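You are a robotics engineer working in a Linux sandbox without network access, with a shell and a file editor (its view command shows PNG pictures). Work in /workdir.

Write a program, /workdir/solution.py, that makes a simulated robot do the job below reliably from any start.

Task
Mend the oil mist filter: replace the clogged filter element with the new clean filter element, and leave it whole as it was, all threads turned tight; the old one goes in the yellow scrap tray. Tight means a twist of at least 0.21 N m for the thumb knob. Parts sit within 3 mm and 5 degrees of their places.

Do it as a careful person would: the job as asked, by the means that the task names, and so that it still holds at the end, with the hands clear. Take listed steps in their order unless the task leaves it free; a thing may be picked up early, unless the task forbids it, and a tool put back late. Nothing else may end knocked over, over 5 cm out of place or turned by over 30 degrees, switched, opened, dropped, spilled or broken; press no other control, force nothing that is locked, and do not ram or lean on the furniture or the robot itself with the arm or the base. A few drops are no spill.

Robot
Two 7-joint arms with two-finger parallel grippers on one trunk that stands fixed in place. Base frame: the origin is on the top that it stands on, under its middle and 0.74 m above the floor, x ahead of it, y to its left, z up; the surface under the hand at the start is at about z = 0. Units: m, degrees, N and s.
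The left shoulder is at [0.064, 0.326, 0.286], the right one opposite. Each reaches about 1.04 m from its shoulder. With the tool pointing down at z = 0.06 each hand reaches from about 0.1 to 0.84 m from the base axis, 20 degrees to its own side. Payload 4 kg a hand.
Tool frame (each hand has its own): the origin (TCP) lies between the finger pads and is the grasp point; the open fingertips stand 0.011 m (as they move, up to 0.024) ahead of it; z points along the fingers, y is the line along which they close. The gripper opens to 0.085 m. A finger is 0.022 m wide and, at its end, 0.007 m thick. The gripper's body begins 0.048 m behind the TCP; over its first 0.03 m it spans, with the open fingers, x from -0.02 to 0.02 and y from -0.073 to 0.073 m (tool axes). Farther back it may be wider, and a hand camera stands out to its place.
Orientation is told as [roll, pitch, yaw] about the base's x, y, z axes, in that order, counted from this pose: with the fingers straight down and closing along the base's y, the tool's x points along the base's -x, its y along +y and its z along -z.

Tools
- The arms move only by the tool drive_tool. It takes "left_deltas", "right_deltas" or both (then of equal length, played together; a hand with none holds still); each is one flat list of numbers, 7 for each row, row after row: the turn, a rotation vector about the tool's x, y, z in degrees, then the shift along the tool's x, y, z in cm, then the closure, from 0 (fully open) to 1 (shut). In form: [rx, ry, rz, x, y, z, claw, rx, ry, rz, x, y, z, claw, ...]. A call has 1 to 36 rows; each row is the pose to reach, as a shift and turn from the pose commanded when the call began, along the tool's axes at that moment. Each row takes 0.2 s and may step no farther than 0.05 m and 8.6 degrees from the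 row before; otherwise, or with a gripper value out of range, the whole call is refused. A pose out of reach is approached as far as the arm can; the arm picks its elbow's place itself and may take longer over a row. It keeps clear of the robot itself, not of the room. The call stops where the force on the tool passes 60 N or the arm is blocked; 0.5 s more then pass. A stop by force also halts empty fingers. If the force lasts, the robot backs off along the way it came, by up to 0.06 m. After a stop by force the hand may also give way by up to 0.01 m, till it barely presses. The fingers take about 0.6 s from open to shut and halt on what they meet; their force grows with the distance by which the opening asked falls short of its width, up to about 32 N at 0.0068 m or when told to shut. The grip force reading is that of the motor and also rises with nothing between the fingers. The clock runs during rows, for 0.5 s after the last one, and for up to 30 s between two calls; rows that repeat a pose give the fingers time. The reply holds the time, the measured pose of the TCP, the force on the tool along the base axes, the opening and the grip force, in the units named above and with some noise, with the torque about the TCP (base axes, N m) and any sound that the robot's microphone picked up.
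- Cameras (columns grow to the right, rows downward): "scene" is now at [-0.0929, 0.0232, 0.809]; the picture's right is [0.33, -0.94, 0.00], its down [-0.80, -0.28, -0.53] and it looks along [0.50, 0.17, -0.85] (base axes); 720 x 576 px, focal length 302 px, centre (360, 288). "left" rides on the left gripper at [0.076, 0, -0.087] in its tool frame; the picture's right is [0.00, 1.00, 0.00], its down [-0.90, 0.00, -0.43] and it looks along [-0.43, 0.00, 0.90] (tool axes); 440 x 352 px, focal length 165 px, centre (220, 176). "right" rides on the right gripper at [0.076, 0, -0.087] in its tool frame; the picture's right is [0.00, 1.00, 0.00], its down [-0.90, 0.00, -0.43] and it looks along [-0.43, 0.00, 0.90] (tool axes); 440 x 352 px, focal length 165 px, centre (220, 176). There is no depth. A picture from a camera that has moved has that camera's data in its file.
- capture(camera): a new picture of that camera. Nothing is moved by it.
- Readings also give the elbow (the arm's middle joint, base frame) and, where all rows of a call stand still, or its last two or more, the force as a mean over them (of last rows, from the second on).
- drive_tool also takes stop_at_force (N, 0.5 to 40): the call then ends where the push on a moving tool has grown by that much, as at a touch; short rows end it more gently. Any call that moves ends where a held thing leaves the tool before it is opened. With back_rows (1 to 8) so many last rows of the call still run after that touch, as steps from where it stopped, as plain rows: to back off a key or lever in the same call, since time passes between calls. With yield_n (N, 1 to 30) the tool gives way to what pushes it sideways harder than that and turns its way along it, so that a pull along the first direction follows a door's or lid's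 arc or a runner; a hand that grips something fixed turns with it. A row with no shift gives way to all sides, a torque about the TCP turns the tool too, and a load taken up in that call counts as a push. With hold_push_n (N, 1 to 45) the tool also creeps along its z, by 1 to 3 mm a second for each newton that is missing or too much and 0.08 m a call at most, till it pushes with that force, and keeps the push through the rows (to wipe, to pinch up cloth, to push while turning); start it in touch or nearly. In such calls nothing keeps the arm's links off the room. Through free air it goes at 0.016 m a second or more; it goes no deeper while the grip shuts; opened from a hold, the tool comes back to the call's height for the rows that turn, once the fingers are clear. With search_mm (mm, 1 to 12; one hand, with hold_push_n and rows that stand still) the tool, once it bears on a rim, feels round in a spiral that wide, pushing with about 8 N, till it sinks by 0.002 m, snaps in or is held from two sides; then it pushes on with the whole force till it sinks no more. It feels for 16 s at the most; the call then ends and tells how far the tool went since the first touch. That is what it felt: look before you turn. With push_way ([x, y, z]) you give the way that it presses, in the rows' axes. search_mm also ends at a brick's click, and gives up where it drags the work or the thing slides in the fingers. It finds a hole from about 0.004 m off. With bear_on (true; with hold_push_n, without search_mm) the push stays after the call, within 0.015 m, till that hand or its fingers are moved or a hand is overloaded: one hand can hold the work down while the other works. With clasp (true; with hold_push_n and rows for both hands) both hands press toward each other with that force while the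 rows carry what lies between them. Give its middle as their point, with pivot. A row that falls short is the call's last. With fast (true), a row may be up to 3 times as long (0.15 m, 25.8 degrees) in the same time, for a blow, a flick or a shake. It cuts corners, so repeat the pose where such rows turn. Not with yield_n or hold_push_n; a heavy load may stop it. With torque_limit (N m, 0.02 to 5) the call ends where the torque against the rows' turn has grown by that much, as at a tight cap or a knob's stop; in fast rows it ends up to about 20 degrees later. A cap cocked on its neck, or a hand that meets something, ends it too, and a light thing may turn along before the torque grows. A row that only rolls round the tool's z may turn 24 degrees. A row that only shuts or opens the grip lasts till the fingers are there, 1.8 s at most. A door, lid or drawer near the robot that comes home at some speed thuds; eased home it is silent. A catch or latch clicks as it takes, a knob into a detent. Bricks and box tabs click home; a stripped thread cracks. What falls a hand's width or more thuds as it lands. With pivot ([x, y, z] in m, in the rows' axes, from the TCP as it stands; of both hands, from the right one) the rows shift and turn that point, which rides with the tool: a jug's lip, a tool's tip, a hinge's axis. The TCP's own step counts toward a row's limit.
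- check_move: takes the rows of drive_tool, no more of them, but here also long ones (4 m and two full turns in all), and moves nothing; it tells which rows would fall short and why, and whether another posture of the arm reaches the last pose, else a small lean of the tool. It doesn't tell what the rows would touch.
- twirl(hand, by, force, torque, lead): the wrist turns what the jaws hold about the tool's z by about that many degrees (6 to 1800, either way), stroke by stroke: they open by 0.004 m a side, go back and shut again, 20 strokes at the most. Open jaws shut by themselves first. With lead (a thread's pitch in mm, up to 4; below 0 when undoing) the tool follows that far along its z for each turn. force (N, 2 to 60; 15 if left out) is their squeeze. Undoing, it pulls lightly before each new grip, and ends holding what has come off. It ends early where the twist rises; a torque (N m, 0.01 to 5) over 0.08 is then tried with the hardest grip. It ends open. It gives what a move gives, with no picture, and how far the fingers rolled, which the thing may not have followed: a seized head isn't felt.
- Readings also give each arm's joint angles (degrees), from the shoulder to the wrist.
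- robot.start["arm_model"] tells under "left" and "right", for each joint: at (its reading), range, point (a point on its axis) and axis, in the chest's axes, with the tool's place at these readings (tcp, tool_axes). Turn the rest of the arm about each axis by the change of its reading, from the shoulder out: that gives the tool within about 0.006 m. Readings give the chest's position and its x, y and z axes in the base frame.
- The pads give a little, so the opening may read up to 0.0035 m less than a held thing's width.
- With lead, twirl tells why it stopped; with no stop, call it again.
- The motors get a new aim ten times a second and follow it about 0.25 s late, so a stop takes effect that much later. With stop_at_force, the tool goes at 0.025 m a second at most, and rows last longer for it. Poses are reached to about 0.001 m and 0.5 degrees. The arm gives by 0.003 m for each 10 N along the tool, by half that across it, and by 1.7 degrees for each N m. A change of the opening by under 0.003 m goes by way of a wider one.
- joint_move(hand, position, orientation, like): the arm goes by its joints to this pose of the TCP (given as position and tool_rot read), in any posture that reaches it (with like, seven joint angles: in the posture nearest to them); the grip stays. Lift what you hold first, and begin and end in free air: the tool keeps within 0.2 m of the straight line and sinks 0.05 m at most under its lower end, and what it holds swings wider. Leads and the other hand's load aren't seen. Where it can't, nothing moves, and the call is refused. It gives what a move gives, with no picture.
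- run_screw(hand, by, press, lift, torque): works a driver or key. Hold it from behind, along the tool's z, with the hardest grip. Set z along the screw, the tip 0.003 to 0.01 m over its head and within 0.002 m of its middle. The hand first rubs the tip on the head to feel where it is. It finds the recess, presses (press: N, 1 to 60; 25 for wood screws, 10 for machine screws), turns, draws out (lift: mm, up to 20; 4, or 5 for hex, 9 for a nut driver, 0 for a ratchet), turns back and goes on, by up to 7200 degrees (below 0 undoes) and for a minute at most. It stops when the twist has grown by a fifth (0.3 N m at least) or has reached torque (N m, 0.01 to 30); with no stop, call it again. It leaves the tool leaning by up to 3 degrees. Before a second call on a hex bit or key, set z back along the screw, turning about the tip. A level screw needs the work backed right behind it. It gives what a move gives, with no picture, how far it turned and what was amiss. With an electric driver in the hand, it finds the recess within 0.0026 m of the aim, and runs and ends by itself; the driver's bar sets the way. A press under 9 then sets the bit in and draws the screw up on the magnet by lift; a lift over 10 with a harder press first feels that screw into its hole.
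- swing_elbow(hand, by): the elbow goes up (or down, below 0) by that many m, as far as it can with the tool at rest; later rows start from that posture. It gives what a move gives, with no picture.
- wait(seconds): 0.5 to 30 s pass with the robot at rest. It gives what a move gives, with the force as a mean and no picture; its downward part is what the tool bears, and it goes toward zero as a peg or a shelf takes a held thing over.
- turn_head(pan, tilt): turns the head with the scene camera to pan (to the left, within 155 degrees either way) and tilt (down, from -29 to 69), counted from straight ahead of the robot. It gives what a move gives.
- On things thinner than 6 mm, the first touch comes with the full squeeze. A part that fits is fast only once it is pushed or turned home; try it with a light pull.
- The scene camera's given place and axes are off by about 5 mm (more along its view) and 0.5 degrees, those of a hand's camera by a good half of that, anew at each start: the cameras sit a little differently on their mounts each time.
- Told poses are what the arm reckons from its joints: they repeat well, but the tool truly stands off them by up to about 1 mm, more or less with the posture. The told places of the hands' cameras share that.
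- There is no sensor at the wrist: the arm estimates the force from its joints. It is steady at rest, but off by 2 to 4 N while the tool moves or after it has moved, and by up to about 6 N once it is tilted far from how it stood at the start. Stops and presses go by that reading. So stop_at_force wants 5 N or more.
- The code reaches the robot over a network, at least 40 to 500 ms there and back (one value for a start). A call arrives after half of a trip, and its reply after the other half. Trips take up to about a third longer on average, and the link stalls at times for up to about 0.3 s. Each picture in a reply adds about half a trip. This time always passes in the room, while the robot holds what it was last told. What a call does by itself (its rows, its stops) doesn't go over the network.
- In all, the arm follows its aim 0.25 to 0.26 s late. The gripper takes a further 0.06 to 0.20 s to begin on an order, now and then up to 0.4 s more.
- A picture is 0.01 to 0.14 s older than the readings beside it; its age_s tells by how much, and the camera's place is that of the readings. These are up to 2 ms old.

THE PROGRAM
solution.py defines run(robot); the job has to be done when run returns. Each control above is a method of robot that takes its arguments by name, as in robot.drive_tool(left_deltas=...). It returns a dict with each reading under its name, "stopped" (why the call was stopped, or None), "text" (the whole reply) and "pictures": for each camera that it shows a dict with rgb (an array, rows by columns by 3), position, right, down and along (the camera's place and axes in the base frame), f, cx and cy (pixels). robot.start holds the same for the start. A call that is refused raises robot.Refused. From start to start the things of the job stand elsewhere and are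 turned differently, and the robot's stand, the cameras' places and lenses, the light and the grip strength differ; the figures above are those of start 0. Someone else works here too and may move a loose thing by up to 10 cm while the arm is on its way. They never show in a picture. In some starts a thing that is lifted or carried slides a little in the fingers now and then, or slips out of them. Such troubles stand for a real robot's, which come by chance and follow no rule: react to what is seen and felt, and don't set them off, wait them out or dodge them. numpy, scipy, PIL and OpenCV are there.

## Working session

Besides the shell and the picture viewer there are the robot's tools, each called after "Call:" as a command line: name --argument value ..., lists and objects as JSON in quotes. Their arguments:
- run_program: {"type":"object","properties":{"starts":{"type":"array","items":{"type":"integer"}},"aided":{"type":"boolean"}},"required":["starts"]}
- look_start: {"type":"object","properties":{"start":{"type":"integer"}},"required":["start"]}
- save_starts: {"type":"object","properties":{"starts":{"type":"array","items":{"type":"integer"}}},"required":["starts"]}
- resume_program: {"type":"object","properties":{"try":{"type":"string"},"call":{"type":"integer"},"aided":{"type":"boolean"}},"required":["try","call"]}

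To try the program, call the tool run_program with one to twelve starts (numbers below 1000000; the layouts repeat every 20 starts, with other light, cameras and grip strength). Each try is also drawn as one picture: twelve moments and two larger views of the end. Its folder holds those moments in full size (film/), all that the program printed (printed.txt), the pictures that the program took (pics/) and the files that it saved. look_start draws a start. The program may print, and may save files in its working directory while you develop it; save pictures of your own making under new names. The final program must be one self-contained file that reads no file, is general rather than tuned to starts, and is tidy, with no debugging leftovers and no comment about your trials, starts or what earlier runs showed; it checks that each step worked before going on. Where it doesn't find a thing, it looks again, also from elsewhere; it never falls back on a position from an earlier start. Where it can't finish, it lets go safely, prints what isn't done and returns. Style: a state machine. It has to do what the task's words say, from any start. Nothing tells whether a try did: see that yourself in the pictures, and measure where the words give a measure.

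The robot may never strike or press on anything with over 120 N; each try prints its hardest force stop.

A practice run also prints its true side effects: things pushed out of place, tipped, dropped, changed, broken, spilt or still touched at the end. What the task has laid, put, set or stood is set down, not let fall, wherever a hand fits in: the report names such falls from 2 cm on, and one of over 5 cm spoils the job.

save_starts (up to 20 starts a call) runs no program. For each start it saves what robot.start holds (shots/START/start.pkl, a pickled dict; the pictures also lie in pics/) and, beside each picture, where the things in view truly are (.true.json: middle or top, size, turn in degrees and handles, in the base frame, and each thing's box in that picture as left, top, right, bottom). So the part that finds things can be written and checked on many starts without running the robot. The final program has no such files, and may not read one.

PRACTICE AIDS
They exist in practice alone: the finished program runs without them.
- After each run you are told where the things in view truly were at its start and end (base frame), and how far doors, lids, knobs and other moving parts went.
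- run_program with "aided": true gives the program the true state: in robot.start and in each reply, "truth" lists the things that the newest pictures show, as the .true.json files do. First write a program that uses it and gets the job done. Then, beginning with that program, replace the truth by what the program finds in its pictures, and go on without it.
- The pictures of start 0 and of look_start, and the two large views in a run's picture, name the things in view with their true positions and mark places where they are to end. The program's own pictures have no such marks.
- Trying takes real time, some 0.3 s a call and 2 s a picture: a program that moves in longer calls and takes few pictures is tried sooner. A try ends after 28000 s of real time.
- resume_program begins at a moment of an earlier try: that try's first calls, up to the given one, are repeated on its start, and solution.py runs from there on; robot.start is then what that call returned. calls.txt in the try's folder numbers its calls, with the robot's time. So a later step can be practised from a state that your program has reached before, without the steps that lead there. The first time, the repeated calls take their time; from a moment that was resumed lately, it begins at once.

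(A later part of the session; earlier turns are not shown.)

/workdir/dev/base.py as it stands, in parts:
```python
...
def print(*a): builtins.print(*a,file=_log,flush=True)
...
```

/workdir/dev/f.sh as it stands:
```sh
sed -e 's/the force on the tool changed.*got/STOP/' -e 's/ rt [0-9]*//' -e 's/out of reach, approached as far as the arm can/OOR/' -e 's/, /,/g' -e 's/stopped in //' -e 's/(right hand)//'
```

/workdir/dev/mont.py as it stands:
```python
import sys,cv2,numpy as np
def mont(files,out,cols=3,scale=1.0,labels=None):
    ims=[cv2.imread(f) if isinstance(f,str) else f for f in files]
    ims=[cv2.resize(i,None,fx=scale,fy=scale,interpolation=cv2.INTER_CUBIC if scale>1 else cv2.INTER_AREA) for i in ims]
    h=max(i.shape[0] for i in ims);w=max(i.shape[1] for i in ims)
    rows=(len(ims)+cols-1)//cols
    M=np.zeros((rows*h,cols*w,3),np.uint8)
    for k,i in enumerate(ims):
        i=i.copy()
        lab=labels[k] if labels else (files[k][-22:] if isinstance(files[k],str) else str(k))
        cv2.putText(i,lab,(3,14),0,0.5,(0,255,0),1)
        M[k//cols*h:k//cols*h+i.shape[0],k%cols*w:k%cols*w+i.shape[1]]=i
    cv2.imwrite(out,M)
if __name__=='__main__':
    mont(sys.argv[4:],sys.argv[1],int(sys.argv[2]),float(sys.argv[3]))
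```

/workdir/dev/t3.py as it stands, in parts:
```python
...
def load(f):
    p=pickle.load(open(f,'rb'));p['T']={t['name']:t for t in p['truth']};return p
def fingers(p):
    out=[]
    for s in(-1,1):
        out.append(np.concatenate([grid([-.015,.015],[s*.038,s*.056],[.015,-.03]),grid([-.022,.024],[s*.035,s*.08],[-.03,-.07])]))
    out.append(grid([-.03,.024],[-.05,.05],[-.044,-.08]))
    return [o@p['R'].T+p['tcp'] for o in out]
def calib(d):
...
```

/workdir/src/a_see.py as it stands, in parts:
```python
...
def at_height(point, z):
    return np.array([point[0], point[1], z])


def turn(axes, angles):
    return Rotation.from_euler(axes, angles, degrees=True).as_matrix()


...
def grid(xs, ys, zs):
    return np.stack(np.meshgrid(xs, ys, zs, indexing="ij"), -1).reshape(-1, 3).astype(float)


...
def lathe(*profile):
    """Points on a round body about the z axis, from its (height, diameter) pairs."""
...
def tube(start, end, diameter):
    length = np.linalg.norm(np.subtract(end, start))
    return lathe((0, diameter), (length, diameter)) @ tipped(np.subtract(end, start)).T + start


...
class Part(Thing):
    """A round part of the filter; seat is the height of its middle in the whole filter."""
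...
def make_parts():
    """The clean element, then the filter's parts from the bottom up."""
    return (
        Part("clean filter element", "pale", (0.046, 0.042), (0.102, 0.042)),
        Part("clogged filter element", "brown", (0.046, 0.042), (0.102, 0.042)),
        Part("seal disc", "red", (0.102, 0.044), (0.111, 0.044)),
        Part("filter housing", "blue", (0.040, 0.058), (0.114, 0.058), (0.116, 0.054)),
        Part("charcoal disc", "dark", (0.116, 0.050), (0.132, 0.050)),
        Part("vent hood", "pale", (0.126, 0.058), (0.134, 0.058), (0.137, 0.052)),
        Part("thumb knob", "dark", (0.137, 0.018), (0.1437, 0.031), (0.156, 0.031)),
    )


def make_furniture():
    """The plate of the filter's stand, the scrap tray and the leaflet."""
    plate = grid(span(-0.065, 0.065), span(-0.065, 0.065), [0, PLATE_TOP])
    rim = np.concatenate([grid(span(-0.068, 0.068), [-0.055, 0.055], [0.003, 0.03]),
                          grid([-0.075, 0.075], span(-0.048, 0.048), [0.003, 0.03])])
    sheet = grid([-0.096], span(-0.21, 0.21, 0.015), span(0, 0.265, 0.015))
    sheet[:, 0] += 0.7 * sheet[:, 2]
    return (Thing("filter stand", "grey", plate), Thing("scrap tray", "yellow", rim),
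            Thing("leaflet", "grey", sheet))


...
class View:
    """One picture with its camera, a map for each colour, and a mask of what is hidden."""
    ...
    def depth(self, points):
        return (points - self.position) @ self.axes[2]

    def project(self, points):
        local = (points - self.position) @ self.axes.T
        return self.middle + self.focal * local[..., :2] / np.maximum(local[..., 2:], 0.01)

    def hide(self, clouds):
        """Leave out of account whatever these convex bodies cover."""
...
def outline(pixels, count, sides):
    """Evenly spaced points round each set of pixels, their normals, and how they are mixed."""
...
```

```bash
cd /workdir && sed -i 's/sheet = grid(\[-0.096\], /sheet = grid([-0.096, -0.092], /' src/a_see.py; for s in 3 4 12; do echo == $s; sed -n '7,18p' runs/008_start$s/log.txt | sh dev/f.sh | cut -c1-260; done; python - <<'E'
import pickle,glob
for s in (3,4,12):
    for f in sorted(glob.glob(f'runs/008_start{s}/0[12]*.pkl')):
        p=pickle.load(open(f,'rb'));print(f,p['tcp'],[(t['name'],t['centre'],t['tilt']) for t in p['truth'] if 'stand' in t['name'] or 'knob' in t['name']])
E
time python dev/t3.py
```

```text
== 3
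undo t 120.8 err [0.  0.  2.2] [0.239,0.078,0.1708] [0.4,-0.1,11.5] F [0.8,0.3,3.8] T [0.0,0.22,-0.15] w 0.032 gf 38.8 j [24,54,-81,97,55,78,77]  
pull 7 t 122.2 err [ 0.   0.1 -0.8] [0.239,0.0781,0.1708] [0.3,0.1,11.5] F [1.3,0.9,-3.1] T [0.0,0.24,-0.11] w 0.032 gf 38.4 j [24,54,-81,97,54,78,77]  
     held thumb knob [0.239,0.078,0.153] yaw 150.0 tilt 0 in tool [-0.3  1.5 18.7]
 t 129.7 err [0. 0. 0.] [0.1848,0.229,0.1618] [-0.4,1.6,-103.5] F [3.0,-2.3,-12.8] T [0.08,-0.03,-0.25] w 0.0291 gf 38.6 j [54,50,-49,72,38,72,-26] row 5 : the force on the tool passed its limit at 68 N (the readings are from after the stop); the commanded pos
     low thumb knob [0.182,0.22,0.152] yaw 54.0 tilt 0 in tool [-9.7 -0.6  9.5]
     parked thumb knob [0.182,0.22,0.152] yaw 55.0 tilt 0 in tool [ -5.5  -4.9 -38. ]
     stack vent hood [0.182,0.22,0.131] yaw -123.0 tilt 0 in tool [ 106.5 -109.    61.1]
 t 146.3 err [0. 0. 0.] [0.1796,0.226,0.2019] [-0.3,1.5,-113.5] F [1.4,0.4,-0.4] T [0.01,0.18,0.1] w 0.0252 gf 2.7 j [56,46,-46,69,33,76,-33] row 4 : the held thing left the tool; the commanded pose is now the measured one ['stops so far: 1,the hardest at 68 N
     held vent hood [0.177,0.219,0.131] yaw -126.0 tilt 0 in tool [-9.3  0.8 70.7]
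     filter stand [0.177,0.219,0.073] [0.13,0.13,0.145] -127.0 0 [0.0,0.145]
     clean filter element [0.256,0.322,0.028] [0.042,0.042,0.056] 55.0 0 [0.0,0.056]
     filter housing [0.177,0.22,0.078] [0.058,0.058,0.076] -127.0 0 [0.04,0.116]
== 4
undo t 110.1 err [-0.2  0.5  0.7] [0.3058,0.1165,0.1693] [0.3,-0.1,6.2] F [-2.0,2.6,2.7] T [0.14,-0.28,0.17] w 0.032 gf 37.0 j [27,54,-70,84,51,78,86]  
pull 7 t 111.3 err [-0.2  0.5 -2.3] [0.3058,0.1165,0.1693] [0.2,-0.1,6.6] F [-1.3,2.2,-3.7] T [0.67,-0.35,0.21] w 0.032 gf 36.9 j [27,54,-70,84,51,78,86]  
     held thumb knob [0.306,0.113,0.152] yaw 101.0 tilt 0 in tool [-0.1 -1.1 18. ]
 t 117.4 err [0. 0. 0.] [0.178,0.1854,0.1615] [0.3,1.5,-103.1] F [1.9,-3.1,-14.9] T [0.37,-0.02,0.45] w 0.0296 gf 36.7 j [54,43,-42,83,31,65,-24] row 5 : the force on the tool passed its limit at 73 N (the readings are from after the stop); the commanded pose 
     low thumb knob [0.176,0.173,0.152] yaw 13.0 tilt 0 in tool [-12.8   0.8   9.2]
     parked thumb knob [0.176,0.173,0.152] yaw 13.0 tilt 0 in tool [-13.   -7.3 -23.8]
     stack vent hood [0.176,0.173,0.131] yaw -153.0 tilt 0 in tool [ -12.9 -141.3   60.5]
     held vent hood [0.175,0.173,0.132] yaw -166.0 tilt 0 in tool [-0.5 -6.8 40.2]
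     filter stand [0.176,0.173,0.073] [0.13,0.13,0.145] -153.0 0 [0.0,0.145]
     clean filter element [0.214,0.401,0.028] [0.042,0.042,0.056] -70.0 0 [0.0,0.056]
     filter housing [0.176,0.173,0.078] [0.058,0.058,0.076] -153.0 0 [0.04,0.116]
     vent hood [0.175,0.173,0.131] [0.058,0.058,0.011] -166.0 0 [0.126,0.137]
== 12
undo t 119.3 err [-1.1  0.2  0.8] [0.2109,0.0842,0.1694] [0.2,0.2,14.9] F [-4.3,-3.0,1.4] T [0.21,0.2,-0.03] w 0.0317 gf 39.6 j [27,56,-84,98,57,81,74]  
pull 7 t 120.6 err [-1.   0.2 -2.2] [0.211,0.0842,0.1694] [0.2,0.3,15.1] F [-2.6,-0.8,-3.4] T [0.13,0.56,0.03] w 0.0317 gf 39.6 j [27,56,-84,98,57,81,74]  
     held thumb knob [0.213,0.084,0.155] yaw 112.0 tilt 0 in tool [-0.   1.4 18. ]
 t 127.9 err [0. 0. 0.] [0.3481,0.125,0.1609] [-0.3,1.8,-123.3] F [0.5,-2.1,-3.8] T [-0.38,0.19,0.06] w 0.0291 gf 37.2 j [31,47,-51,80,38,68,-29] row 5 : the force on the tool passed its limit at 80 N (the readings are from after the stop); the commanded pose 
     low thumb knob [0.347,0.123,0.152] yaw -11.0 tilt 0 in tool [-2.6  0.2  8.8]
     parked thumb knob [0.347,0.123,0.152] yaw -10.0 tilt 0 in tool [  1.8 -11.1 -37.9]
     stack vent hood [0.347,0.124,0.131] yaw -172.0 tilt 0 in tool [ 83.5 114.5  58. ]
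     held vent hood [0.345,0.124,0.157] yaw -163.0 tilt 0 in tool [ 0.3 -1.  16.6]
 t 145.4 err [0. 0. 0.] [0.319,0.2057,0.1622] [0.1,1.2,-116.0] F [0.0,-0.8,2.9] T [0.11,0.08,0.03] w 0.0467 gf 0.1 j [43,53,-48,65,38,75,-24] row 5 : the force on the tool passed its limit at 81 N (the readings are from after the stop); the commanded pose is n
     low vent hood [0.315,0.196,0.131] yaw -159.0 tilt 0 in tool [-11.1   0.6  31. ]
     filter stand [0.315,0.196,0.073] [0.13,0.13,0.145] -180.0 0 [0.0,0.145]
     clean filter element [0.269,0.48,0.028] [0.042,0.042,0.056] 170.0 0 [0.0,0.056]
runs/008_start3/01_held_thumb.pkl [0.2391 0.0766 0.1717] [('filter stand', [0.239, 0.077, 0.074], 0), ('thumb knob', [0.239, 0.078, 0.153], 0)]
runs/008_start3/02_low_thumb.pkl [0.1848 0.229  0.1618] [('filter stand', [0.182, 0.22, 0.073], 0), ('thumb knob', [0.182, 0.22, 0.152], 0)]
runs/008_start4/01_held_thumb.pkl [0.3059 0.1142 0.17  ] [('filter stand', [0.306, 0.114, 0.073], 0), ('thumb knob', [0.306, 0.113, 0.152], 0)]
runs/008_start4/02_low_thumb.pkl [0.178  0.1854 0.1615] [('filter stand', [0.176, 0.173, 0.073], 0), ('thumb knob', [0.176, 0.173, 0.152], 0)]
runs/008_start12/01_held_thumb.pkl [0.2133 0.0828 0.173 ] [('filter stand', [0.213, 0.085, 0.076], 0), ('thumb knob', [0.213, 0.084, 0.155], 0)]
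runs/008_start12/02_low_thumb.pkl [0.3481 0.125  0.1609] [('filter stand', [0.347, 0.123, 0.073], 0), ('thumb knob', [0.347, 0.123, 0.152], 0)]
('aim', 'charcoal')          6 mean [-1.2 -0.2  0.9  0.  84.2] sd [0.3 0.4 0.3] max [1.9 0.6 1.3] min score [ 0.  81.2]
('aim', 'filter')            7 mean [-0.5  0.  -0.1  0.  77.8] sd [0.5 0.4 0.3] max [1.3 0.8 0.4] min score [ 0. 69.]
('aim', 'seal')              7 mean [-1.2  0.2  1.1  0.  95.1] sd [0.2 0.4 0.3] max [1.5 0.6 1.5] min score [ 0.  92.4]
('aim', 'thumb')             6 mean [ 0.2 -0.2 -0.1  0.  62.5] sd [0.8 0.4 0.5] max [1.4 0.7 0.8] min score [ 0.  58.4]
('aim', 'vent')              6 mean [-3.9 -0.1  1.8  0.  82.6] sd [0.4 0.4 0.4] max [4.6 0.7 2.3] min score [ 0.  78.8]
('held', 'charcoal')         16 mean [-1.2 -0.   0.8  0.  85.2] sd [0.5 0.5 0.5] max [1.8 1.  1.4] min score [ 0.  80.6]
('held', 'clogged')          8 mean [-1.8 -0.   1.2  0.  67.4] sd [0.3 0.6 0.4] max [2.3 0.9 2.1] min score [ 0.  62.8]
('held', 'filter')           16 mean [-0.4 -0.5  0.2  0.  74.7] sd [0.8 1.7 0.8] max [1.9 6.9 3. ] min score [ 0.  30.1]
('held', 'seal')             15 mean [-1.2  0.1  1.   0.  95.1] sd [0.5 0.5 0.5] max [1.7 1.  1.7] min score [ 0.  90.5]
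('held', 'thumb')            18 mean [-0.1 -0.1  0.3  0.  65.2] sd [0.7 0.4 0.6] max [1.8 1.3 1.8] min score [ 0.  55.2]
('held', 'vent')             18 mean [-4.  -0.1  1.9  0.  77.8] sd [1.5 0.5 0.9] max [6.  1.  3.4] min score [ 0.  51.2]
('high', 'charcoal')         7 mean [-0.1 -0.1  0.  97.8 97.4] sd [0.3 0.5 0. ] max [0.6 0.9 0. ] min score [96.  95.8]
('high', 'filter')           7 mean [-0.1  0.   0.  78.9 71.4] sd [0.5 0.5 0. ] max [1.  0.8 0. ] min score [71.6 66.8]
('high', 'seal')             7 mean [ 0.  -0.   0.  99.5 99.7] sd [0.5 0.3 0. ] max [0.7 0.4 0. ] min score [99.2 99.1]
('high', 'thumb')            6 mean [-0.1 -0.   0.  97.1 95.5] sd [0.3 0.3 0. ] max [0.7 0.6 0. ] min score [92.7 92.3]
('high', 'vent')             6 mean [-2.7  0.5  0.  98.4 88.3] sd [1.4 0.6 0. ] max [3.7 1.3 0. ] min score [95.  84.8]
('hover', 'charcoal')        7 mean [-0.3 -0.   0.  99.6 93.8] sd [0.4 0.5 0. ] max [0.9 0.6 0. ] min score [98.9 87.2]
('hover', 'filter')          7 mean [-0.3  0.1  0.  81.  68.1] sd [0.4 0.5 0. ] max [0.8 0.8 0. ] min score [71.7 61.5]
('hover', 'seal')            8 mean [ -0.3   0.1   0.  100.   99.4] sd [0.5 0.3 0. ] max [1.1 0.5 0. ] min score [100.   97.5]
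('hover', 'thumb')           6 mean [-0.3 -0.   0.  97.9 72.3] sd [0.3 0.4 0. ] max [0.9 0.6 0. ] min score [92.7 67. ]
('hover', 'vent')            6 mean [ -1.6  -0.1   0.  100.   97.8] sd [0.7 0.4 0. ] max [2.7 0.6 0. ] min score [100.   96.5]
('low', 'charcoal')          9 mean [-0.9  0.   1.   0.  84.4] sd [0.4 0.5 0.3] max [1.6 0.9 1.5] min score [ 0. 79.]
('low', 'clogged')           8 mean [-0.2  0.6  0.2  0.  68.4] sd [2.2 0.7 2.3] max [3.8 1.9 3.9] min score [ 0.  64.2]
('low', 'filter')            8 mean [-0.8  0.2  0.1  0.  70.8] sd [0.5 0.5 0.4] max [1.7 0.9 0.6] min score [ 0.  59.4]
('low', 'seal')              8 mean [-1.3  0.1  1.5  0.  96.6] sd [0.4 0.3 0.3] max [2.  0.6 1.8] min score [ 0.  92.9]
('low', 'thumb')             12 mean [-1.6  0.1  2.6  0.  61. ] sd [6.6 0.9 3.3] max [17.8  1.8 11.2] min score [ 0.  48.7]
('low', 'vent')              10 mean [-4.9  0.1  3.   0.  83.3] sd [1.7 0.7 1.2] max [6.  1.1 3.8] min score [ 0.  41.9]
('parked', 'charcoal')       9 mean [-0.3  0.1  0.  99.7 93.2] sd [0.4 0.6 0. ] max [1.  1.2 0. ] min score [98.9 87.6]
('parked', 'clogged')        8 mean [-0.3  0.2  0.  47.9 45. ] sd [0.5 0.3 0. ] max [1.1 0.6 0. ] min score [41.5 38.6]
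('parked', 'filter')         8 mean [-0.2  0.   0.  81.4 68.7] sd [0.5 0.5 0. ] max [1.3 0.8 0. ] min score [72.3 62.9]
('parked', 'seal')           8 mean [ -0.2  -0.    0.  100.   99.3] sd [0.4 0.3 0. ] max [0.8 0.6 0. ] min score [99.9 97.1]
('parked', 'thumb')          12 mean [14.2  1.8  0.  88.5 65.4] sd [25.1  3.3  0. ] max [61.   9.3  0. ] min score [52.8 32.5]
('parked', 'vent')           9 mean [ -2.2  -0.2   0.  100.   95.4] sd [0.8 0.5 0. ] max [3.  1.3 0. ] min score [99.9 90.2]
('seated', 'charcoal')       6 mean [-0.3 -0.2  0.   0.  92.7] sd [0.3 0.3 0. ] max [0.8 0.6 0. ] min score [ 0. 90.]
('seated', 'filter')         7 mean [-0.4 -0.   0.   0.  86.6] sd [0.4 0.8 0. ] max [1.2 1.4 0. ] min score [ 0.  82.3]
('seated', 'seal')           7 mean [-0.5 -0.   0.   0.  89. ] sd [0.2 0.4 0. ] max [0.9 0.9 0. ] min score [ 0.  87.3]
('seated', 'vent')           6 mean [-0.7  0.2  0.   0.  88.1] sd [0.4 0.5 0. ] max [1.4 1.2 0. ] min score [ 0.  83.4]
('stack', 'charcoal')        9 mean [-0.  -0.1  0.   0.  92. ] sd [0.3 0.4 0. ] max [0.4 0.9 0. ] min score [ 0. 88.]
('stack', 'clogged')         8 mean [ 0.1 -1.   0.   0.  35.1] sd [0.5 0.9 0. ] max [1.  2.1 0. ] min score [ 0.  27.8]
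('stack', 'filter')          9 mean [-0.4 -0.1  0.   0.  86.5] sd [0.3 0.5 0. ] max [0.7 1.2 0. ] min score [ 0.  83.4]
('stack', 'seal')            8 mean [-0.6 -0.   0.   0.  85.8] sd [0.3 0.4 0. ] max [1.2 0.8 0. ] min score [ 0.  82.2]
('stack', 'vent')            12 mean [-15.2  11.5   0.    0.   65.1] sd [36.4 59.9  0. ] max [107.5 141.3   0. ] min score [0. 0.]
('stand', 'aim')             32 mean [ 0.1  0.2  0.  87.9 89.1] sd [0.3 0.3 0. ] max [1.3 1.  0. ] min score [73.6 76.8]
('stand', 'seated')          26 mean [ 0.   0.2  0.  85.  85.9] sd [0.2 0.3 0. ] max [0.4 0.9 0. ] min score [72.9 71.9]
('stand', 'stack')           46 mean [-0.   0.1  0.  86.1 86.3] sd [0.3 0.4 0. ] max [1.6 1.3 0. ] min score [72.6 76.7]
real	0m21.293s
user	0m23.762s
sys	0m0.591s
```

```bash
cd /workdir && cat > dev/ov.py <<'E'
from a_see import *
def overlay(v,clouds,S=5,half=48,at=None):
    c=np.round(v.project(clouds[0]).mean(0) if at is None else at).astype(int)-half
    M=np.array([[S,0,(0.5-c[0])*S-.5],[0,S,(0.5-c[1])*S-.5]],float)
    im=cv2.warpAffine((v.rgb[:,:,::-1]*(0.6+0.4*v.seen[...,None])).astype(np.uint8),M,(int(2*half*S),int(2*half*S)),flags=cv2.INTER_CUBIC)
    for k,P in enumerate(clouds):
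        for a in outline(v.project(P)[None],50,64)[0][0]: cv2.circle(im,tuple(np.round(M[:,:2]@a+M[:,2]).astype(int).tolist()),1,[(0,255,0),(0,0,255),(255,0,255)][k%3],-1)
    return im
E
cat > dev/t4.py <<'E'
import sys;sys.path[:0]=['dev','src']
from t3 import *
from ov import overlay
ims=[];lab=[]
for d in ['runs/008_start2','runs/008_start10','runs/008_start16']:
    m,c,ct=calib(d)
    for tag in('high','hover','aim','seated'):
        f=glob.glob(f'{d}/*_{tag}_vent.pkl')[0];p=load(f);part=S['vent'];T=p['T'];t=np.array(T[part.name]['centre']);t[2]=np.mean(T[part.name]['foot_top_z'])
        ims.append(overlay(View(p,m).hide(fingers(p)),[part.corners+t+c-ct]));lab.append(tag)
mont(ims,'v/a.png',4,1,lab)
E
python dev/t4.py
```

```text
(no output)
```

View /workdir/v/a.png

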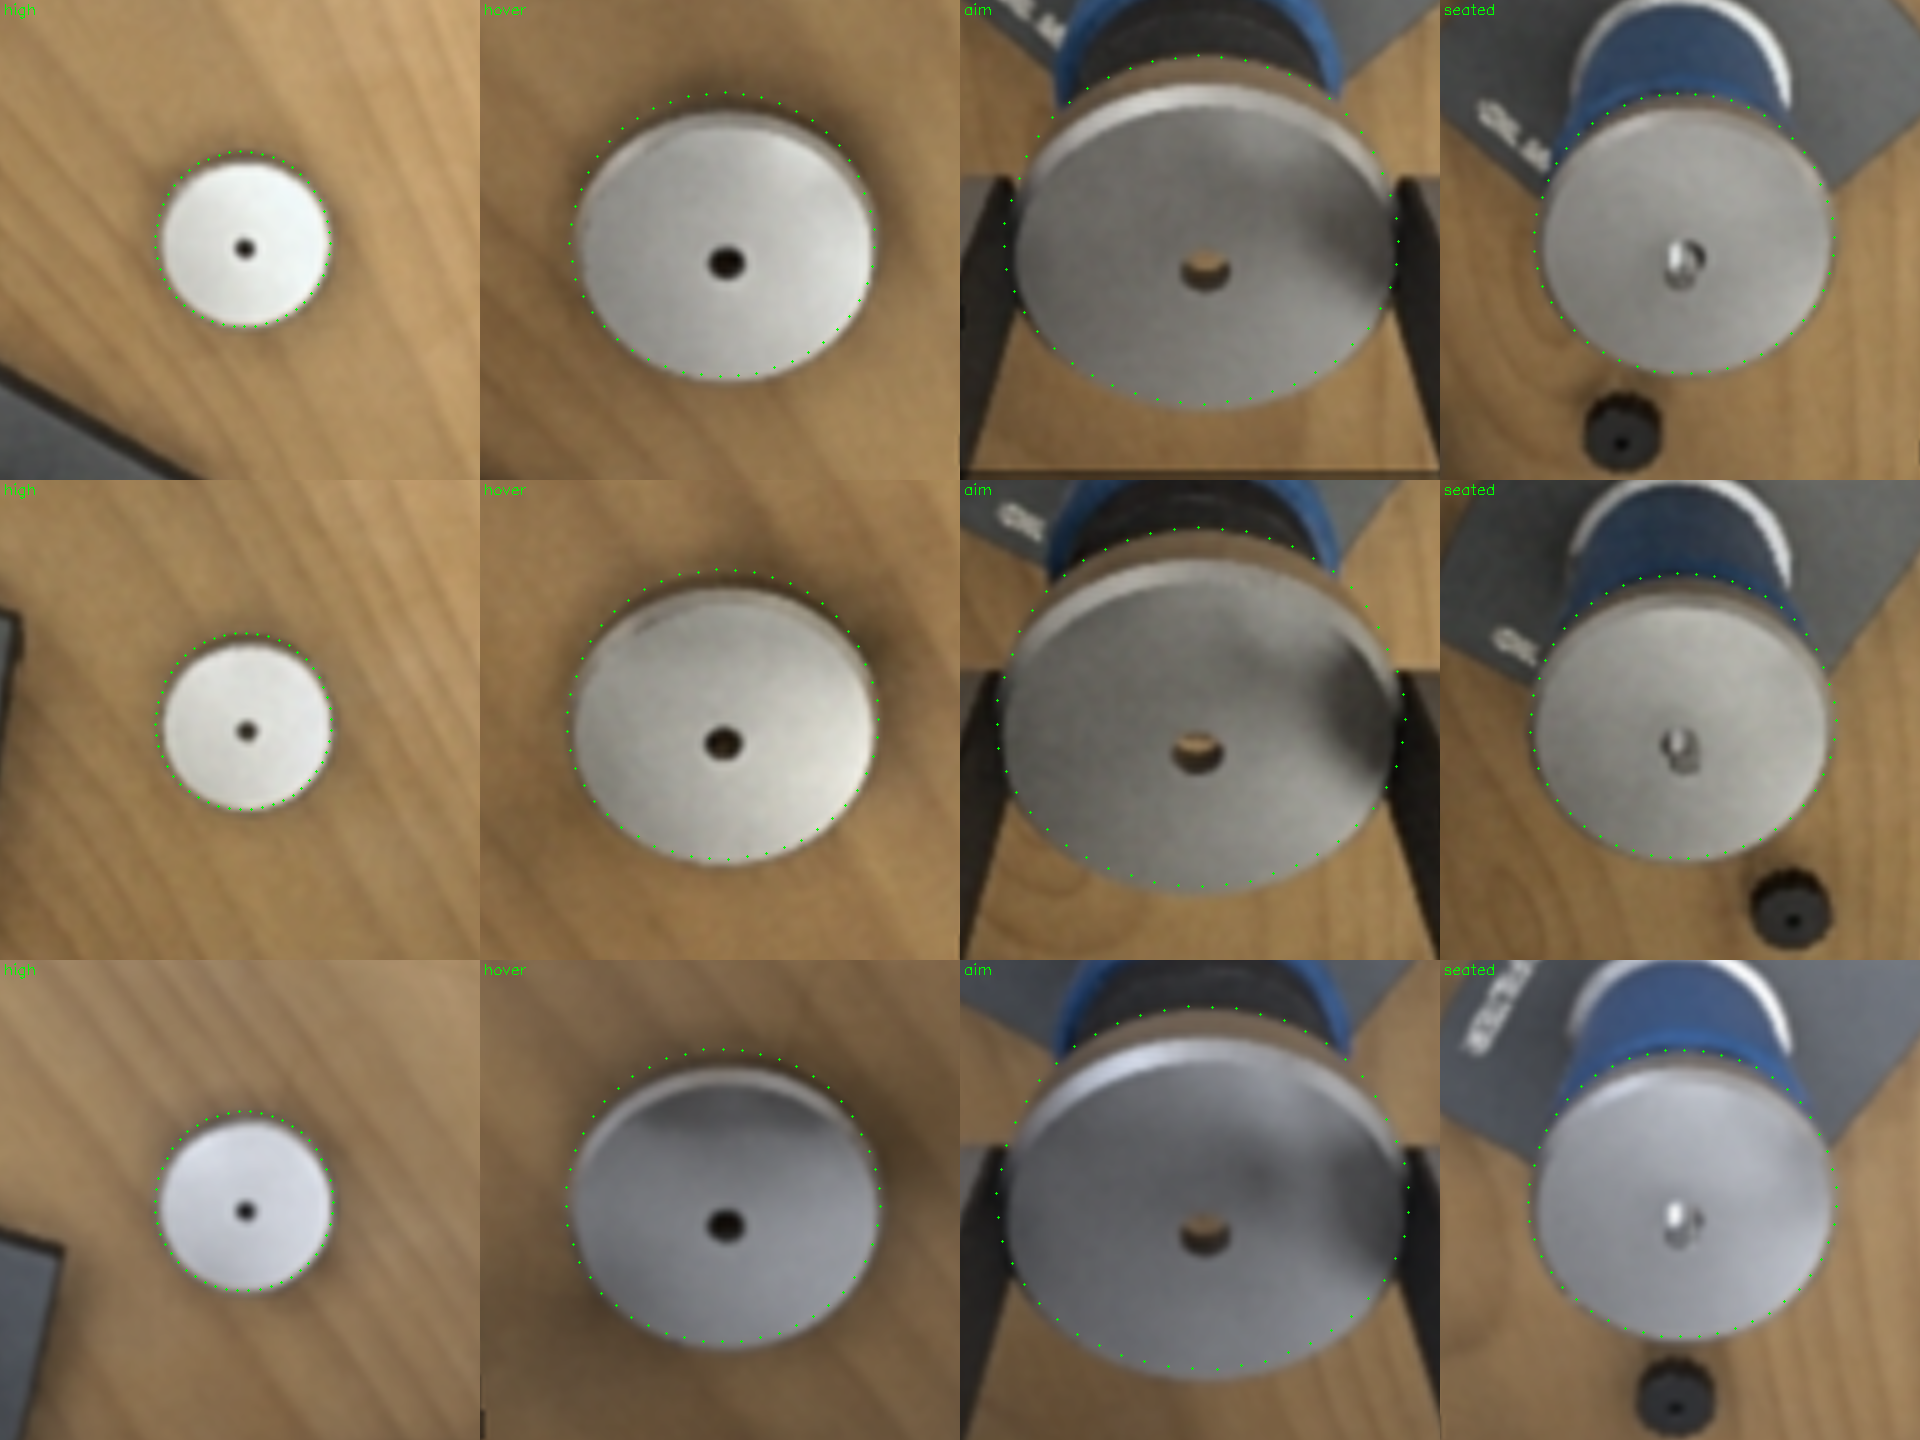

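```bash
cd /workdir; ls runs/006_start14 | head -30; cat runs/006_start14/printed.txt | sh dev/f.sh | cut -c1-330 | head -24; grep -h "meet" runs/*/log.txt runs/*/printed.txt | sh dev/f.sh | cut -c1-420 | head -8; grep -il check_move runs/*/calls.txt; grep -h -i "check\|fall short" runs/00[2-5]*/printed.txt | head -5 | cut -c1-500; cat dev/e7.py; for s in 1 9 17 19; do grep -A4 -h "twirl" runs/009_start$s/log.txt | sh dev/f.sh | cut -c1-300 | head -12; done
```

```text
bare_side.pkl
bare_side.png
bare_top.pkl
bare_top.png
cal0.pkl
cal0.png
cal1.pkl
cal1.png
cal2.pkl
cal2.png
cal3.pkl
cal3.png
calls.txt
film
film.png
held_disc.pkl
held_disc.png
held_element.pkl
held_element.png
held_hood.pkl
held_hood.png
held_housing.pkl
held_housing.png
held_knob.pkl
held_knob.png
l0.pkl
l0.png
log.txt
low_disc.pkl
low_disc.png
over t 14.8 err [0. 0. 0.] [0.1676,-0.3998,0.2614] [-3.3,0.0,-20.5] F [-2.6,2.5,0.0] T [-0.45,-0.42,0.06] w 0.0851 gf 0.1 j [3,-26,15,133,10,73,167]  ["right hand OOR: row 10 (row 10: the arm would meet the robot's body; short by 0.031 m and 5.0 degrees)",'hardest press of base,trunk or arm so far: 48 N','stops so far: 4']
undo t 25.4 err [ 0.1 -0.2 -0.9] [0.1536,-0.3635,0.2521] [-2.8,-2.3,-57.7] F [-1.6,0.1,-1.5] T [0.08,-0.24,0.12] w 0.0 gf 32.3 j [-31,-29,-10,136,-1,73,145]  ["right hand OOR: row 1 (row 1: the arm would meet the robot's body; short by 0.0 m and 17.0 degrees)",'hardest press of base,trunk or arm so far: 48 N','stops so far: 4']
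undo t 29.9 err [ 0.1  0.1 -2.1] [0.1536,-0.3632,0.2518] [-2.8,-2.3,-57.9] F [-1.1,0.4,-1.6] T [-0.08,-0.36,0.07] w 0.0 gf 32.2 j [-31,-29,-10,136,-1,73,145]  ["right hand OOR: row 1 (row 1: the arm would meet the robot's body; short by 0.0 m and 4.0 degrees)",'hardest press of base,trunk or arm so far: 48 N','stops so far: 4']
undo t 34.5 err [ 0.1  0.3 -3.2] [0.1537,-0.3629,0.2516] [-2.8,-2.3,-57.8] F [-0.5,0.3,-1.1] T [-0.06,-0.29,-0.06] w 0.0 gf 28.5 j [-31,-29,-10,136,-1,72,145]  ["right hand OOR: row 1 (row 1: the arm would meet the robot's body; short by 0.0 m and 4.0 degrees)",'hardest press of base,trunk or arm so far: 48 N','stops so far: 4']
undo t 39.1 err [ 0.   0.1 -3.5] [0.1536,-0.3631,0.2521] [-2.9,-2.1,-57.7] F [-2.2,0.8,0.4] T [-0.03,-0.54,-0.2] w 0.0 gf 28.4 j [-30,-29,-9,136,-1,73,144]  ["right hand OOR: row 1 (row 1: the arm would meet the robot's body; short by 0.0 m and 4.0 degrees)",'hardest press of base,trunk or arm so far: 48 N','stops so far: 4']
undo t 43.5 err [ 0.2  0.2 -4.4] [0.1538,-0.3629,0.2521] [-3.0,-2.1,-57.8] F [-1.7,0.0,-0.3] T [-0.07,-0.26,-0.05] w 0.0 gf 22.8 j [-30,-28,-10,136,-1,73,144]  ["right hand OOR: row 1 (row 1: the arm would meet the robot's body; short by 0.0 m and 4.0 degrees)",'hardest press of base,trunk or arm so far: 48 N','stops so far: 4']
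undo t 48.7 err [0. 0. 0.] [0.1533,-0.3627,0.2518] [-2.5,-1.9,-57.3] F [-2.9,0.4,1.4] T [0.06,-0.58,0.01] w 0.0 gf 31.6 j [-31,-29,-9,136,-1,73,146]  ["right hand OOR: row 1 (row 1: the arm would meet the robot's body; short by 0.0 m and 3.0 degrees)",'hardest press of base,trunk or arm so far: 48 N','stops so far: 4']
undo t 53.3 err [ 0.5 -0.3 -0.8] [0.1538,-0.363,0.2519] [-2.8,-2.2,-57.5] F [-2.5,-1.4,1.2] T [0.38,-0.47,-0.06] w 0.0 gf 32.2 j [-31,-29,-10,136,-1,73,145]  ["right hand OOR: row 1 (row 1: the arm would meet the robot's body; short by 0.0 m and 3.0 degrees)",'hardest press of base,trunk or arm so far: 48 N','stops so far: 4']
Z=np.array([0,0,1.])
def ori(h,t=0): return rpy(0,0,h-180)@Rot.from_euler('y',t,degrees=True).as_matrix()
def run(robot):
    L=Arm(robot,'left');A=Arm(robot,'right');T=truth(robot.start)
    c=np.array(T['filter stand']['centre']);c[2]=0
    A.go([A.p[0],A.p[1],0.26]);jm(A,[0.38,-0.24,0.24],16-180)
    u=(L.p-SH['left'])*[1,1,0];u/=np.linalg.norm(u);q=SH['left']+0.28*u;q[2]=0.26
    L.go(q);jm(L,[0.22,0.60,0.26],59-180);L.show('park')
    robot.turn_head(pan=10,tilt=64);A.snap('s0','scene');L.snap('l0');A.snap('r0')
    h=azim('right',c);A.go(c+0.24*Z,ori(h));A.snap('cal0');A.go(c+0.18*Z);A.snap('cal1');roll(A,100);A.snap('cal2');roll(A,-200);A.snap('cal3');A.show('wound')
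    A.take(robot.swing_elbow(hand='right',by=0.3));A.show('swung')
    def st(tag):
        t=truth(robot.capture(camera='right'));print(tag,'knob',wrap(t['thumb knob']['yaw']-t['filter stand']['yaw']),'stand',t['filter stand']['yaw']-T['filter stand']['yaw'],'Tz',A.r['right_wrist_torque'][2],'w',A.w,A.r['right_gripper_force'],A.r['stopped'],[l for l in A.r['text'].split('\n') if 'sound' in l or 'rolled' in l])
    A.go(c+0.162*Z,claw=0.45,step=0.02);A.take(robot.wait(seconds=0.6));st('free')
    if c[1]<0.1:
        A.grip(1)
        for k in range(16):
            roll(A,12);A.take(robot.wait(seconds=0.6));st(12*k+12)
    else:
        for tq in (0.15,0.21,0.3,0.4,0.5,0.7,1.0):
            A.take(robot.twirl(hand='right',by=120,lead=1.0,force=20,torque=tq));A.sync();st(tq)
    A.width(0.045);A.take(robot.wait(seconds=0.6));st('free');A.go(c+0.19*Z,claw=0)
```

```bash
cd /workdir && python - <<'E'
import re
s=open('src/a_see.py').read()
s=s.replace('''Part("seal disc", "red", (0.102, 0.044), (0.111, 0.044))''','''Part("seal disc", "red", (0.102, 0.043), (0.1065, 0.044), (0.111, 0.043))''')
s=s.replace('''Part("charcoal disc", "dark", (0.116, 0.050), (0.132, 0.050))''','''Part("charcoal disc", "dark", (0.116, 0.049), (0.131, 0.050), (0.132, 0.049))''')
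s=s.replace('''Part("vent hood", "pale", (0.126, 0.058), (0.134, 0.058), (0.137, 0.052))''','''Part("vent hood", "pale", (0.126, 0.044), (0.135, 0.058), (0.137, 0.0545))''')
open('src/a_see.py','w').write(s)
E
python dev/t3.py | grep -v "low\|held"; for s in 1 17; do grep -h "knob" runs/009_start$s/log.txt | cut -c1-200; done
cat > dev/t5.py <<'E'
import sys;sys.path[:0]=['dev','src']
from t3 import *
from ov import overlay
ims=[];lab=[]
C=[lathe((0,.12),(.04,.12)),grid([-.06,.07],[-.035,.035],[0,.17]),tube([0,0,.1],[-.15,0,.75],.07),lathe((0,.1),(.16,.1),(.26,.14),(.34,.12))+[.06,.33,0],lathe((0,.1),(.16,.1),(.26,.14),(.34,.12))+[.06,-.33,0]]
for f in ['008_start2/cal0','008_start2/cal3','008_start2/03_parked_thumb','009_start9/cal2','009_start9/cal3','008_start10/cal2','008_start10/cal0','008_start2/s0','008_start7/s0']:
    p=load('runs/'+f+'.pkl');v=View(p);x=p['T'].get('filter leaflet')
    L=[leaf.cloud@turn('z',x['yaw']+90).T+at_height(x['centre'],0)] if x else []
    cl=[c[v.depth(c)>.02] for c in C+L]
    ims.append(overlay(v,[c for c in cl if len(c)>3],1.4,220,v.middle));lab.append(f)
mont(ims,'v/a.png',3,1,lab)
E
python dev/t5.py
```

```text
('aim', 'charcoal')          6 mean [-0.8 -0.1 -0.3  0.  83.8] sd [0.4 0.4 0.3] max [1.5 0.5 0.7] min score [ 0.  81.2]
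('aim', 'filter')            7 mean [-1.3  0.1  0.3  0.  78.5] sd [0.5 0.4 0.2] max [2.  0.9 0.7] min score [ 0.  69.4]
('aim', 'seal')              7 mean [-0.7  0.2 -0.3  0.  95.5] sd [0.2 0.4 0.3] max [0.9 0.7 1. ] min score [ 0.  93.8]
('aim', 'thumb')             6 mean [-0.6 -0.1  0.2  0.  62.7] sd [0.9 0.3 0.5] max [1.9 0.6 1. ] min score [ 0.  58.1]
('aim', 'vent')              6 mean [-1.2 -0.   0.4  0.  85.7] sd [0.2 0.4 0.3] max [1.5 0.7 0.8] min score [ 0.  81.3]
('high', 'charcoal')         7 mean [-0.  -0.2  0.  98.  97.7] sd [0.4 0.4 0. ] max [0.5 0.8 0. ] min score [97.1 96.2]
('high', 'filter')           7 mean [-0.2  0.1  0.  79.1 71.5] sd [0.5 0.5 0. ] max [1.2 0.8 0. ] min score [71.6 66.9]
('high', 'seal')             7 mean [-0.4  0.1  0.  99.3 99.1] sd [0.6 0.3 0. ] max [1.2 0.5 0. ] min score [98.8 98. ]
('high', 'thumb')            6 mean [-0.2 -0.   0.  97.2 95.5] sd [0.3 0.3 0. ] max [0.7 0.6 0. ] min score [92.8 92.4]
('high', 'vent')             6 mean [-1.3  0.2  0.  97.9 90.6] sd [1.  0.9 0. ] max [2.3 1.5 0. ] min score [93.  88.1]
('hover', 'charcoal')        7 mean [-0.6 -0.   0.  99.7 96.9] sd [0.5 0.4 0. ] max [1.2 0.6 0. ] min score [99.2 91.6]
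('hover', 'filter')          7 mean [-0.5  0.2  0.  81.2 67.9] sd [0.4 0.5 0. ] max [1.1 0.9 0. ] min score [70.6 61.2]
('hover', 'seal')            8 mean [-0.6  0.1  0.  99.9 98.6] sd [0.5 0.3 0. ] max [1.5 0.4 0. ] min score [99.6 96.4]
('hover', 'thumb')           6 mean [-0.7 -0.   0.  98.1 71.2] sd [0.3 0.4 0. ] max [1.2 0.5 0. ] min score [93.2 65.7]
('hover', 'vent')            6 mean [-0.7  0.2  0.  99.9 95.7] sd [0.3 0.4 0. ] max [1.  0.7 0. ] min score [99.7 93.2]
('parked', 'charcoal')       9 mean [-0.6  0.1  0.  99.8 96.3] sd [0.5 0.5 0. ] max [1.3 1.  0. ] min score [99.3 90.9]
('parked', 'clogged')        8 mean [-0.7  0.2  0.  47.6 45. ] sd [0.5 0.3 0. ] max [1.6 0.7 0. ] min score [41.4 38.6]
('parked', 'filter')         8 mean [-0.5  0.1  0.  81.1 68.7] sd [0.5 0.5 0. ] max [1.6 0.7 0. ] min score [72.6 62.6]
('parked', 'seal')           8 mean [-0.6 -0.   0.  99.9 98.3] sd [0.5 0.3 0. ] max [1.4 0.6 0. ] min score [99. 95.]
('parked', 'thumb')          12 mean [13.7  1.8  0.  89.1 65. ] sd [24.9  3.3  0. ] max [60.2  9.2  0. ] min score [50.4 33.5]
('parked', 'vent')           9 mean [-0.6 -0.1  0.  99.6 95.8] sd [0.3 0.5 0. ] max [1.1 1.  0. ] min score [97.  92.1]
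('seated', 'charcoal')       6 mean [-0.8 -0.   0.   0.  95.5] sd [0.3 0.3 0. ] max [1.2 0.4 0. ] min score [ 0.  94.8]
('seated', 'filter')         7 mean [-0.7  0.   0.   0.  87.5] sd [0.4 0.8 0. ] max [1.4 1.3 0. ] min score [ 0.  82.9]
('seated', 'seal')           7 mean [-0.8  0.1  0.   0.  87.1] sd [0.2 0.4 0. ] max [1.2 0.9 0. ] min score [ 0.  85.5]
('seated', 'vent')           6 mean [ 0.1  0.3  0.   0.  78.9] sd [0.4 0.3 0. ] max [0.6 1.  0. ] min score [ 0.  70.1]
('stack', 'charcoal')        9 mean [-0.5  0.1  0.   0.  93.9] sd [0.3 0.3 0. ] max [0.8 0.7 0. ] min score [ 0.  88.1]
('stack', 'clogged')         8 mean [-0.  -0.8  0.   0.  35.2] sd [0.7 0.8 0. ] max [1.3 2.  0. ] min score [ 0. 30.]
('stack', 'filter')          9 mean [-0.6 -0.1  0.   0.  87.1] sd [0.3 0.5 0. ] max [0.9 1.1 0. ] min score [ 0.  84.1]
('stack', 'seal')            8 mean [-1.2  0.   0.   0.  80. ] sd [0.4 0.4 0. ] max [1.7 0.8 0. ] min score [ 0.  77.2]
('stack', 'vent')            12 mean [-14.7  11.6   0.    0.   58.5] sd [36.7 59.9  0. ] max [107.5 141.3   0. ] min score [0. 0.]
('stand', 'aim')             32 mean [ 0.   0.2  0.  88.1 89.4] sd [0.3 0.3 0. ] max [1.  1.1 0. ] min score [75.  77.3]
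('stand', 'seated')          26 mean [-0.1  0.3  0.  85.  86. ] sd [0.2 0.3 0. ] max [0.4 0.9 0. ] min score [73.8 72.8]
('stand', 'stack')           46 mean [-0.1  0.2  0.  86.  86.4] sd [0.3 0.4 0. ] max [1.7 1.3 0. ] min score [71.6 75.4]
free knob 0.0 stand 0.0 Tz -0.07 w 0.0474 0.0 None []
0.15 knob -11.0 stand 0.0 Tz -0.32 w 0.0477 0.0 the twist at the wrist rose to the torque asked for ['fingers rolled: 2.0']
0.21 knob -20.0 stand 0.0 Tz -0.01 w 0.0477 0.0 the twist at the wrist rose to the torque asked for ['fingers rolled: 1.0']
0.3 knob -32.0 stand 0.0 Tz -0.18 w 0.0477 0.1 the twist at the wrist rose to the torque asked for ['fingers rolled: 2.0']
0.4 knob -38.0 stand 0.0 Tz -0.1 w 0.0474 0.0 the twist at the wrist rose to the torque asked for ['fingers rolled: 22.0']
0.5 knob -45.0 stand 0.0 Tz -0.09 w 0.0444 0.0 the twist at the wrist rose to the torque asked for ['fingers rolled: 1.0']
0.7 knob -58.0 stand 0.0 Tz -0.26 w 0.0444 0.1 the twist at the wrist rose to the torque asked for ['fingers rolled: 1.0']
1.0 knob -73.0 stand 0.0 Tz -0.11 w 0.044 0.1 None ['fingers rolled: 120.0']
free knob -73.0 stand 0.0 Tz -0.09 w 0.0451 0.0 None []
free knob 0.0 stand 0.0 Tz 0.12 w 0.0473 0.0 None []
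0.15 knob -10.0 stand 0.0 Tz 0.05 w 0.0467 0.0 the twist at the wrist rose to the torque asked for ['fingers rolled: 2.0']
0.21 knob -23.0 stand 0.0 Tz 0.05 w 0.0464 0.0 the twist at the wrist rose to the torque asked for ['fingers rolled: 2.0']
0.3 knob -35.0 stand 0.0 Tz 0.11 w 0.0456 0.0 the twist at the wrist rose to the torque asked for ['fingers rolled: 1.0']
0.4 knob -43.0 stand 0.0 Tz 0.0 w 0.0443 0.0 the twist at the wrist rose to the torque asked for ['fingers rolled: 1.0']
0.5 knob -46.0 stand 0.0 Tz 0.2 w 0.0443 0.1 the twist at the wrist rose to the torque asked for ['fingers rolled: 1.0']
0.7 knob -72.0 stand 0.0 Tz 0.17 w 0.0443 0.1 the twist at the wrist rose to the torque asked for ['fingers rolled: 15.0']
1.0 knob -72.0 stand 0.0 Tz 0.09 w 0.044 0.2 None ['fingers rolled: 120.0']
free knob -72.0 stand 0.0 Tz 0.04 w 0.0451 0.1 None []
```

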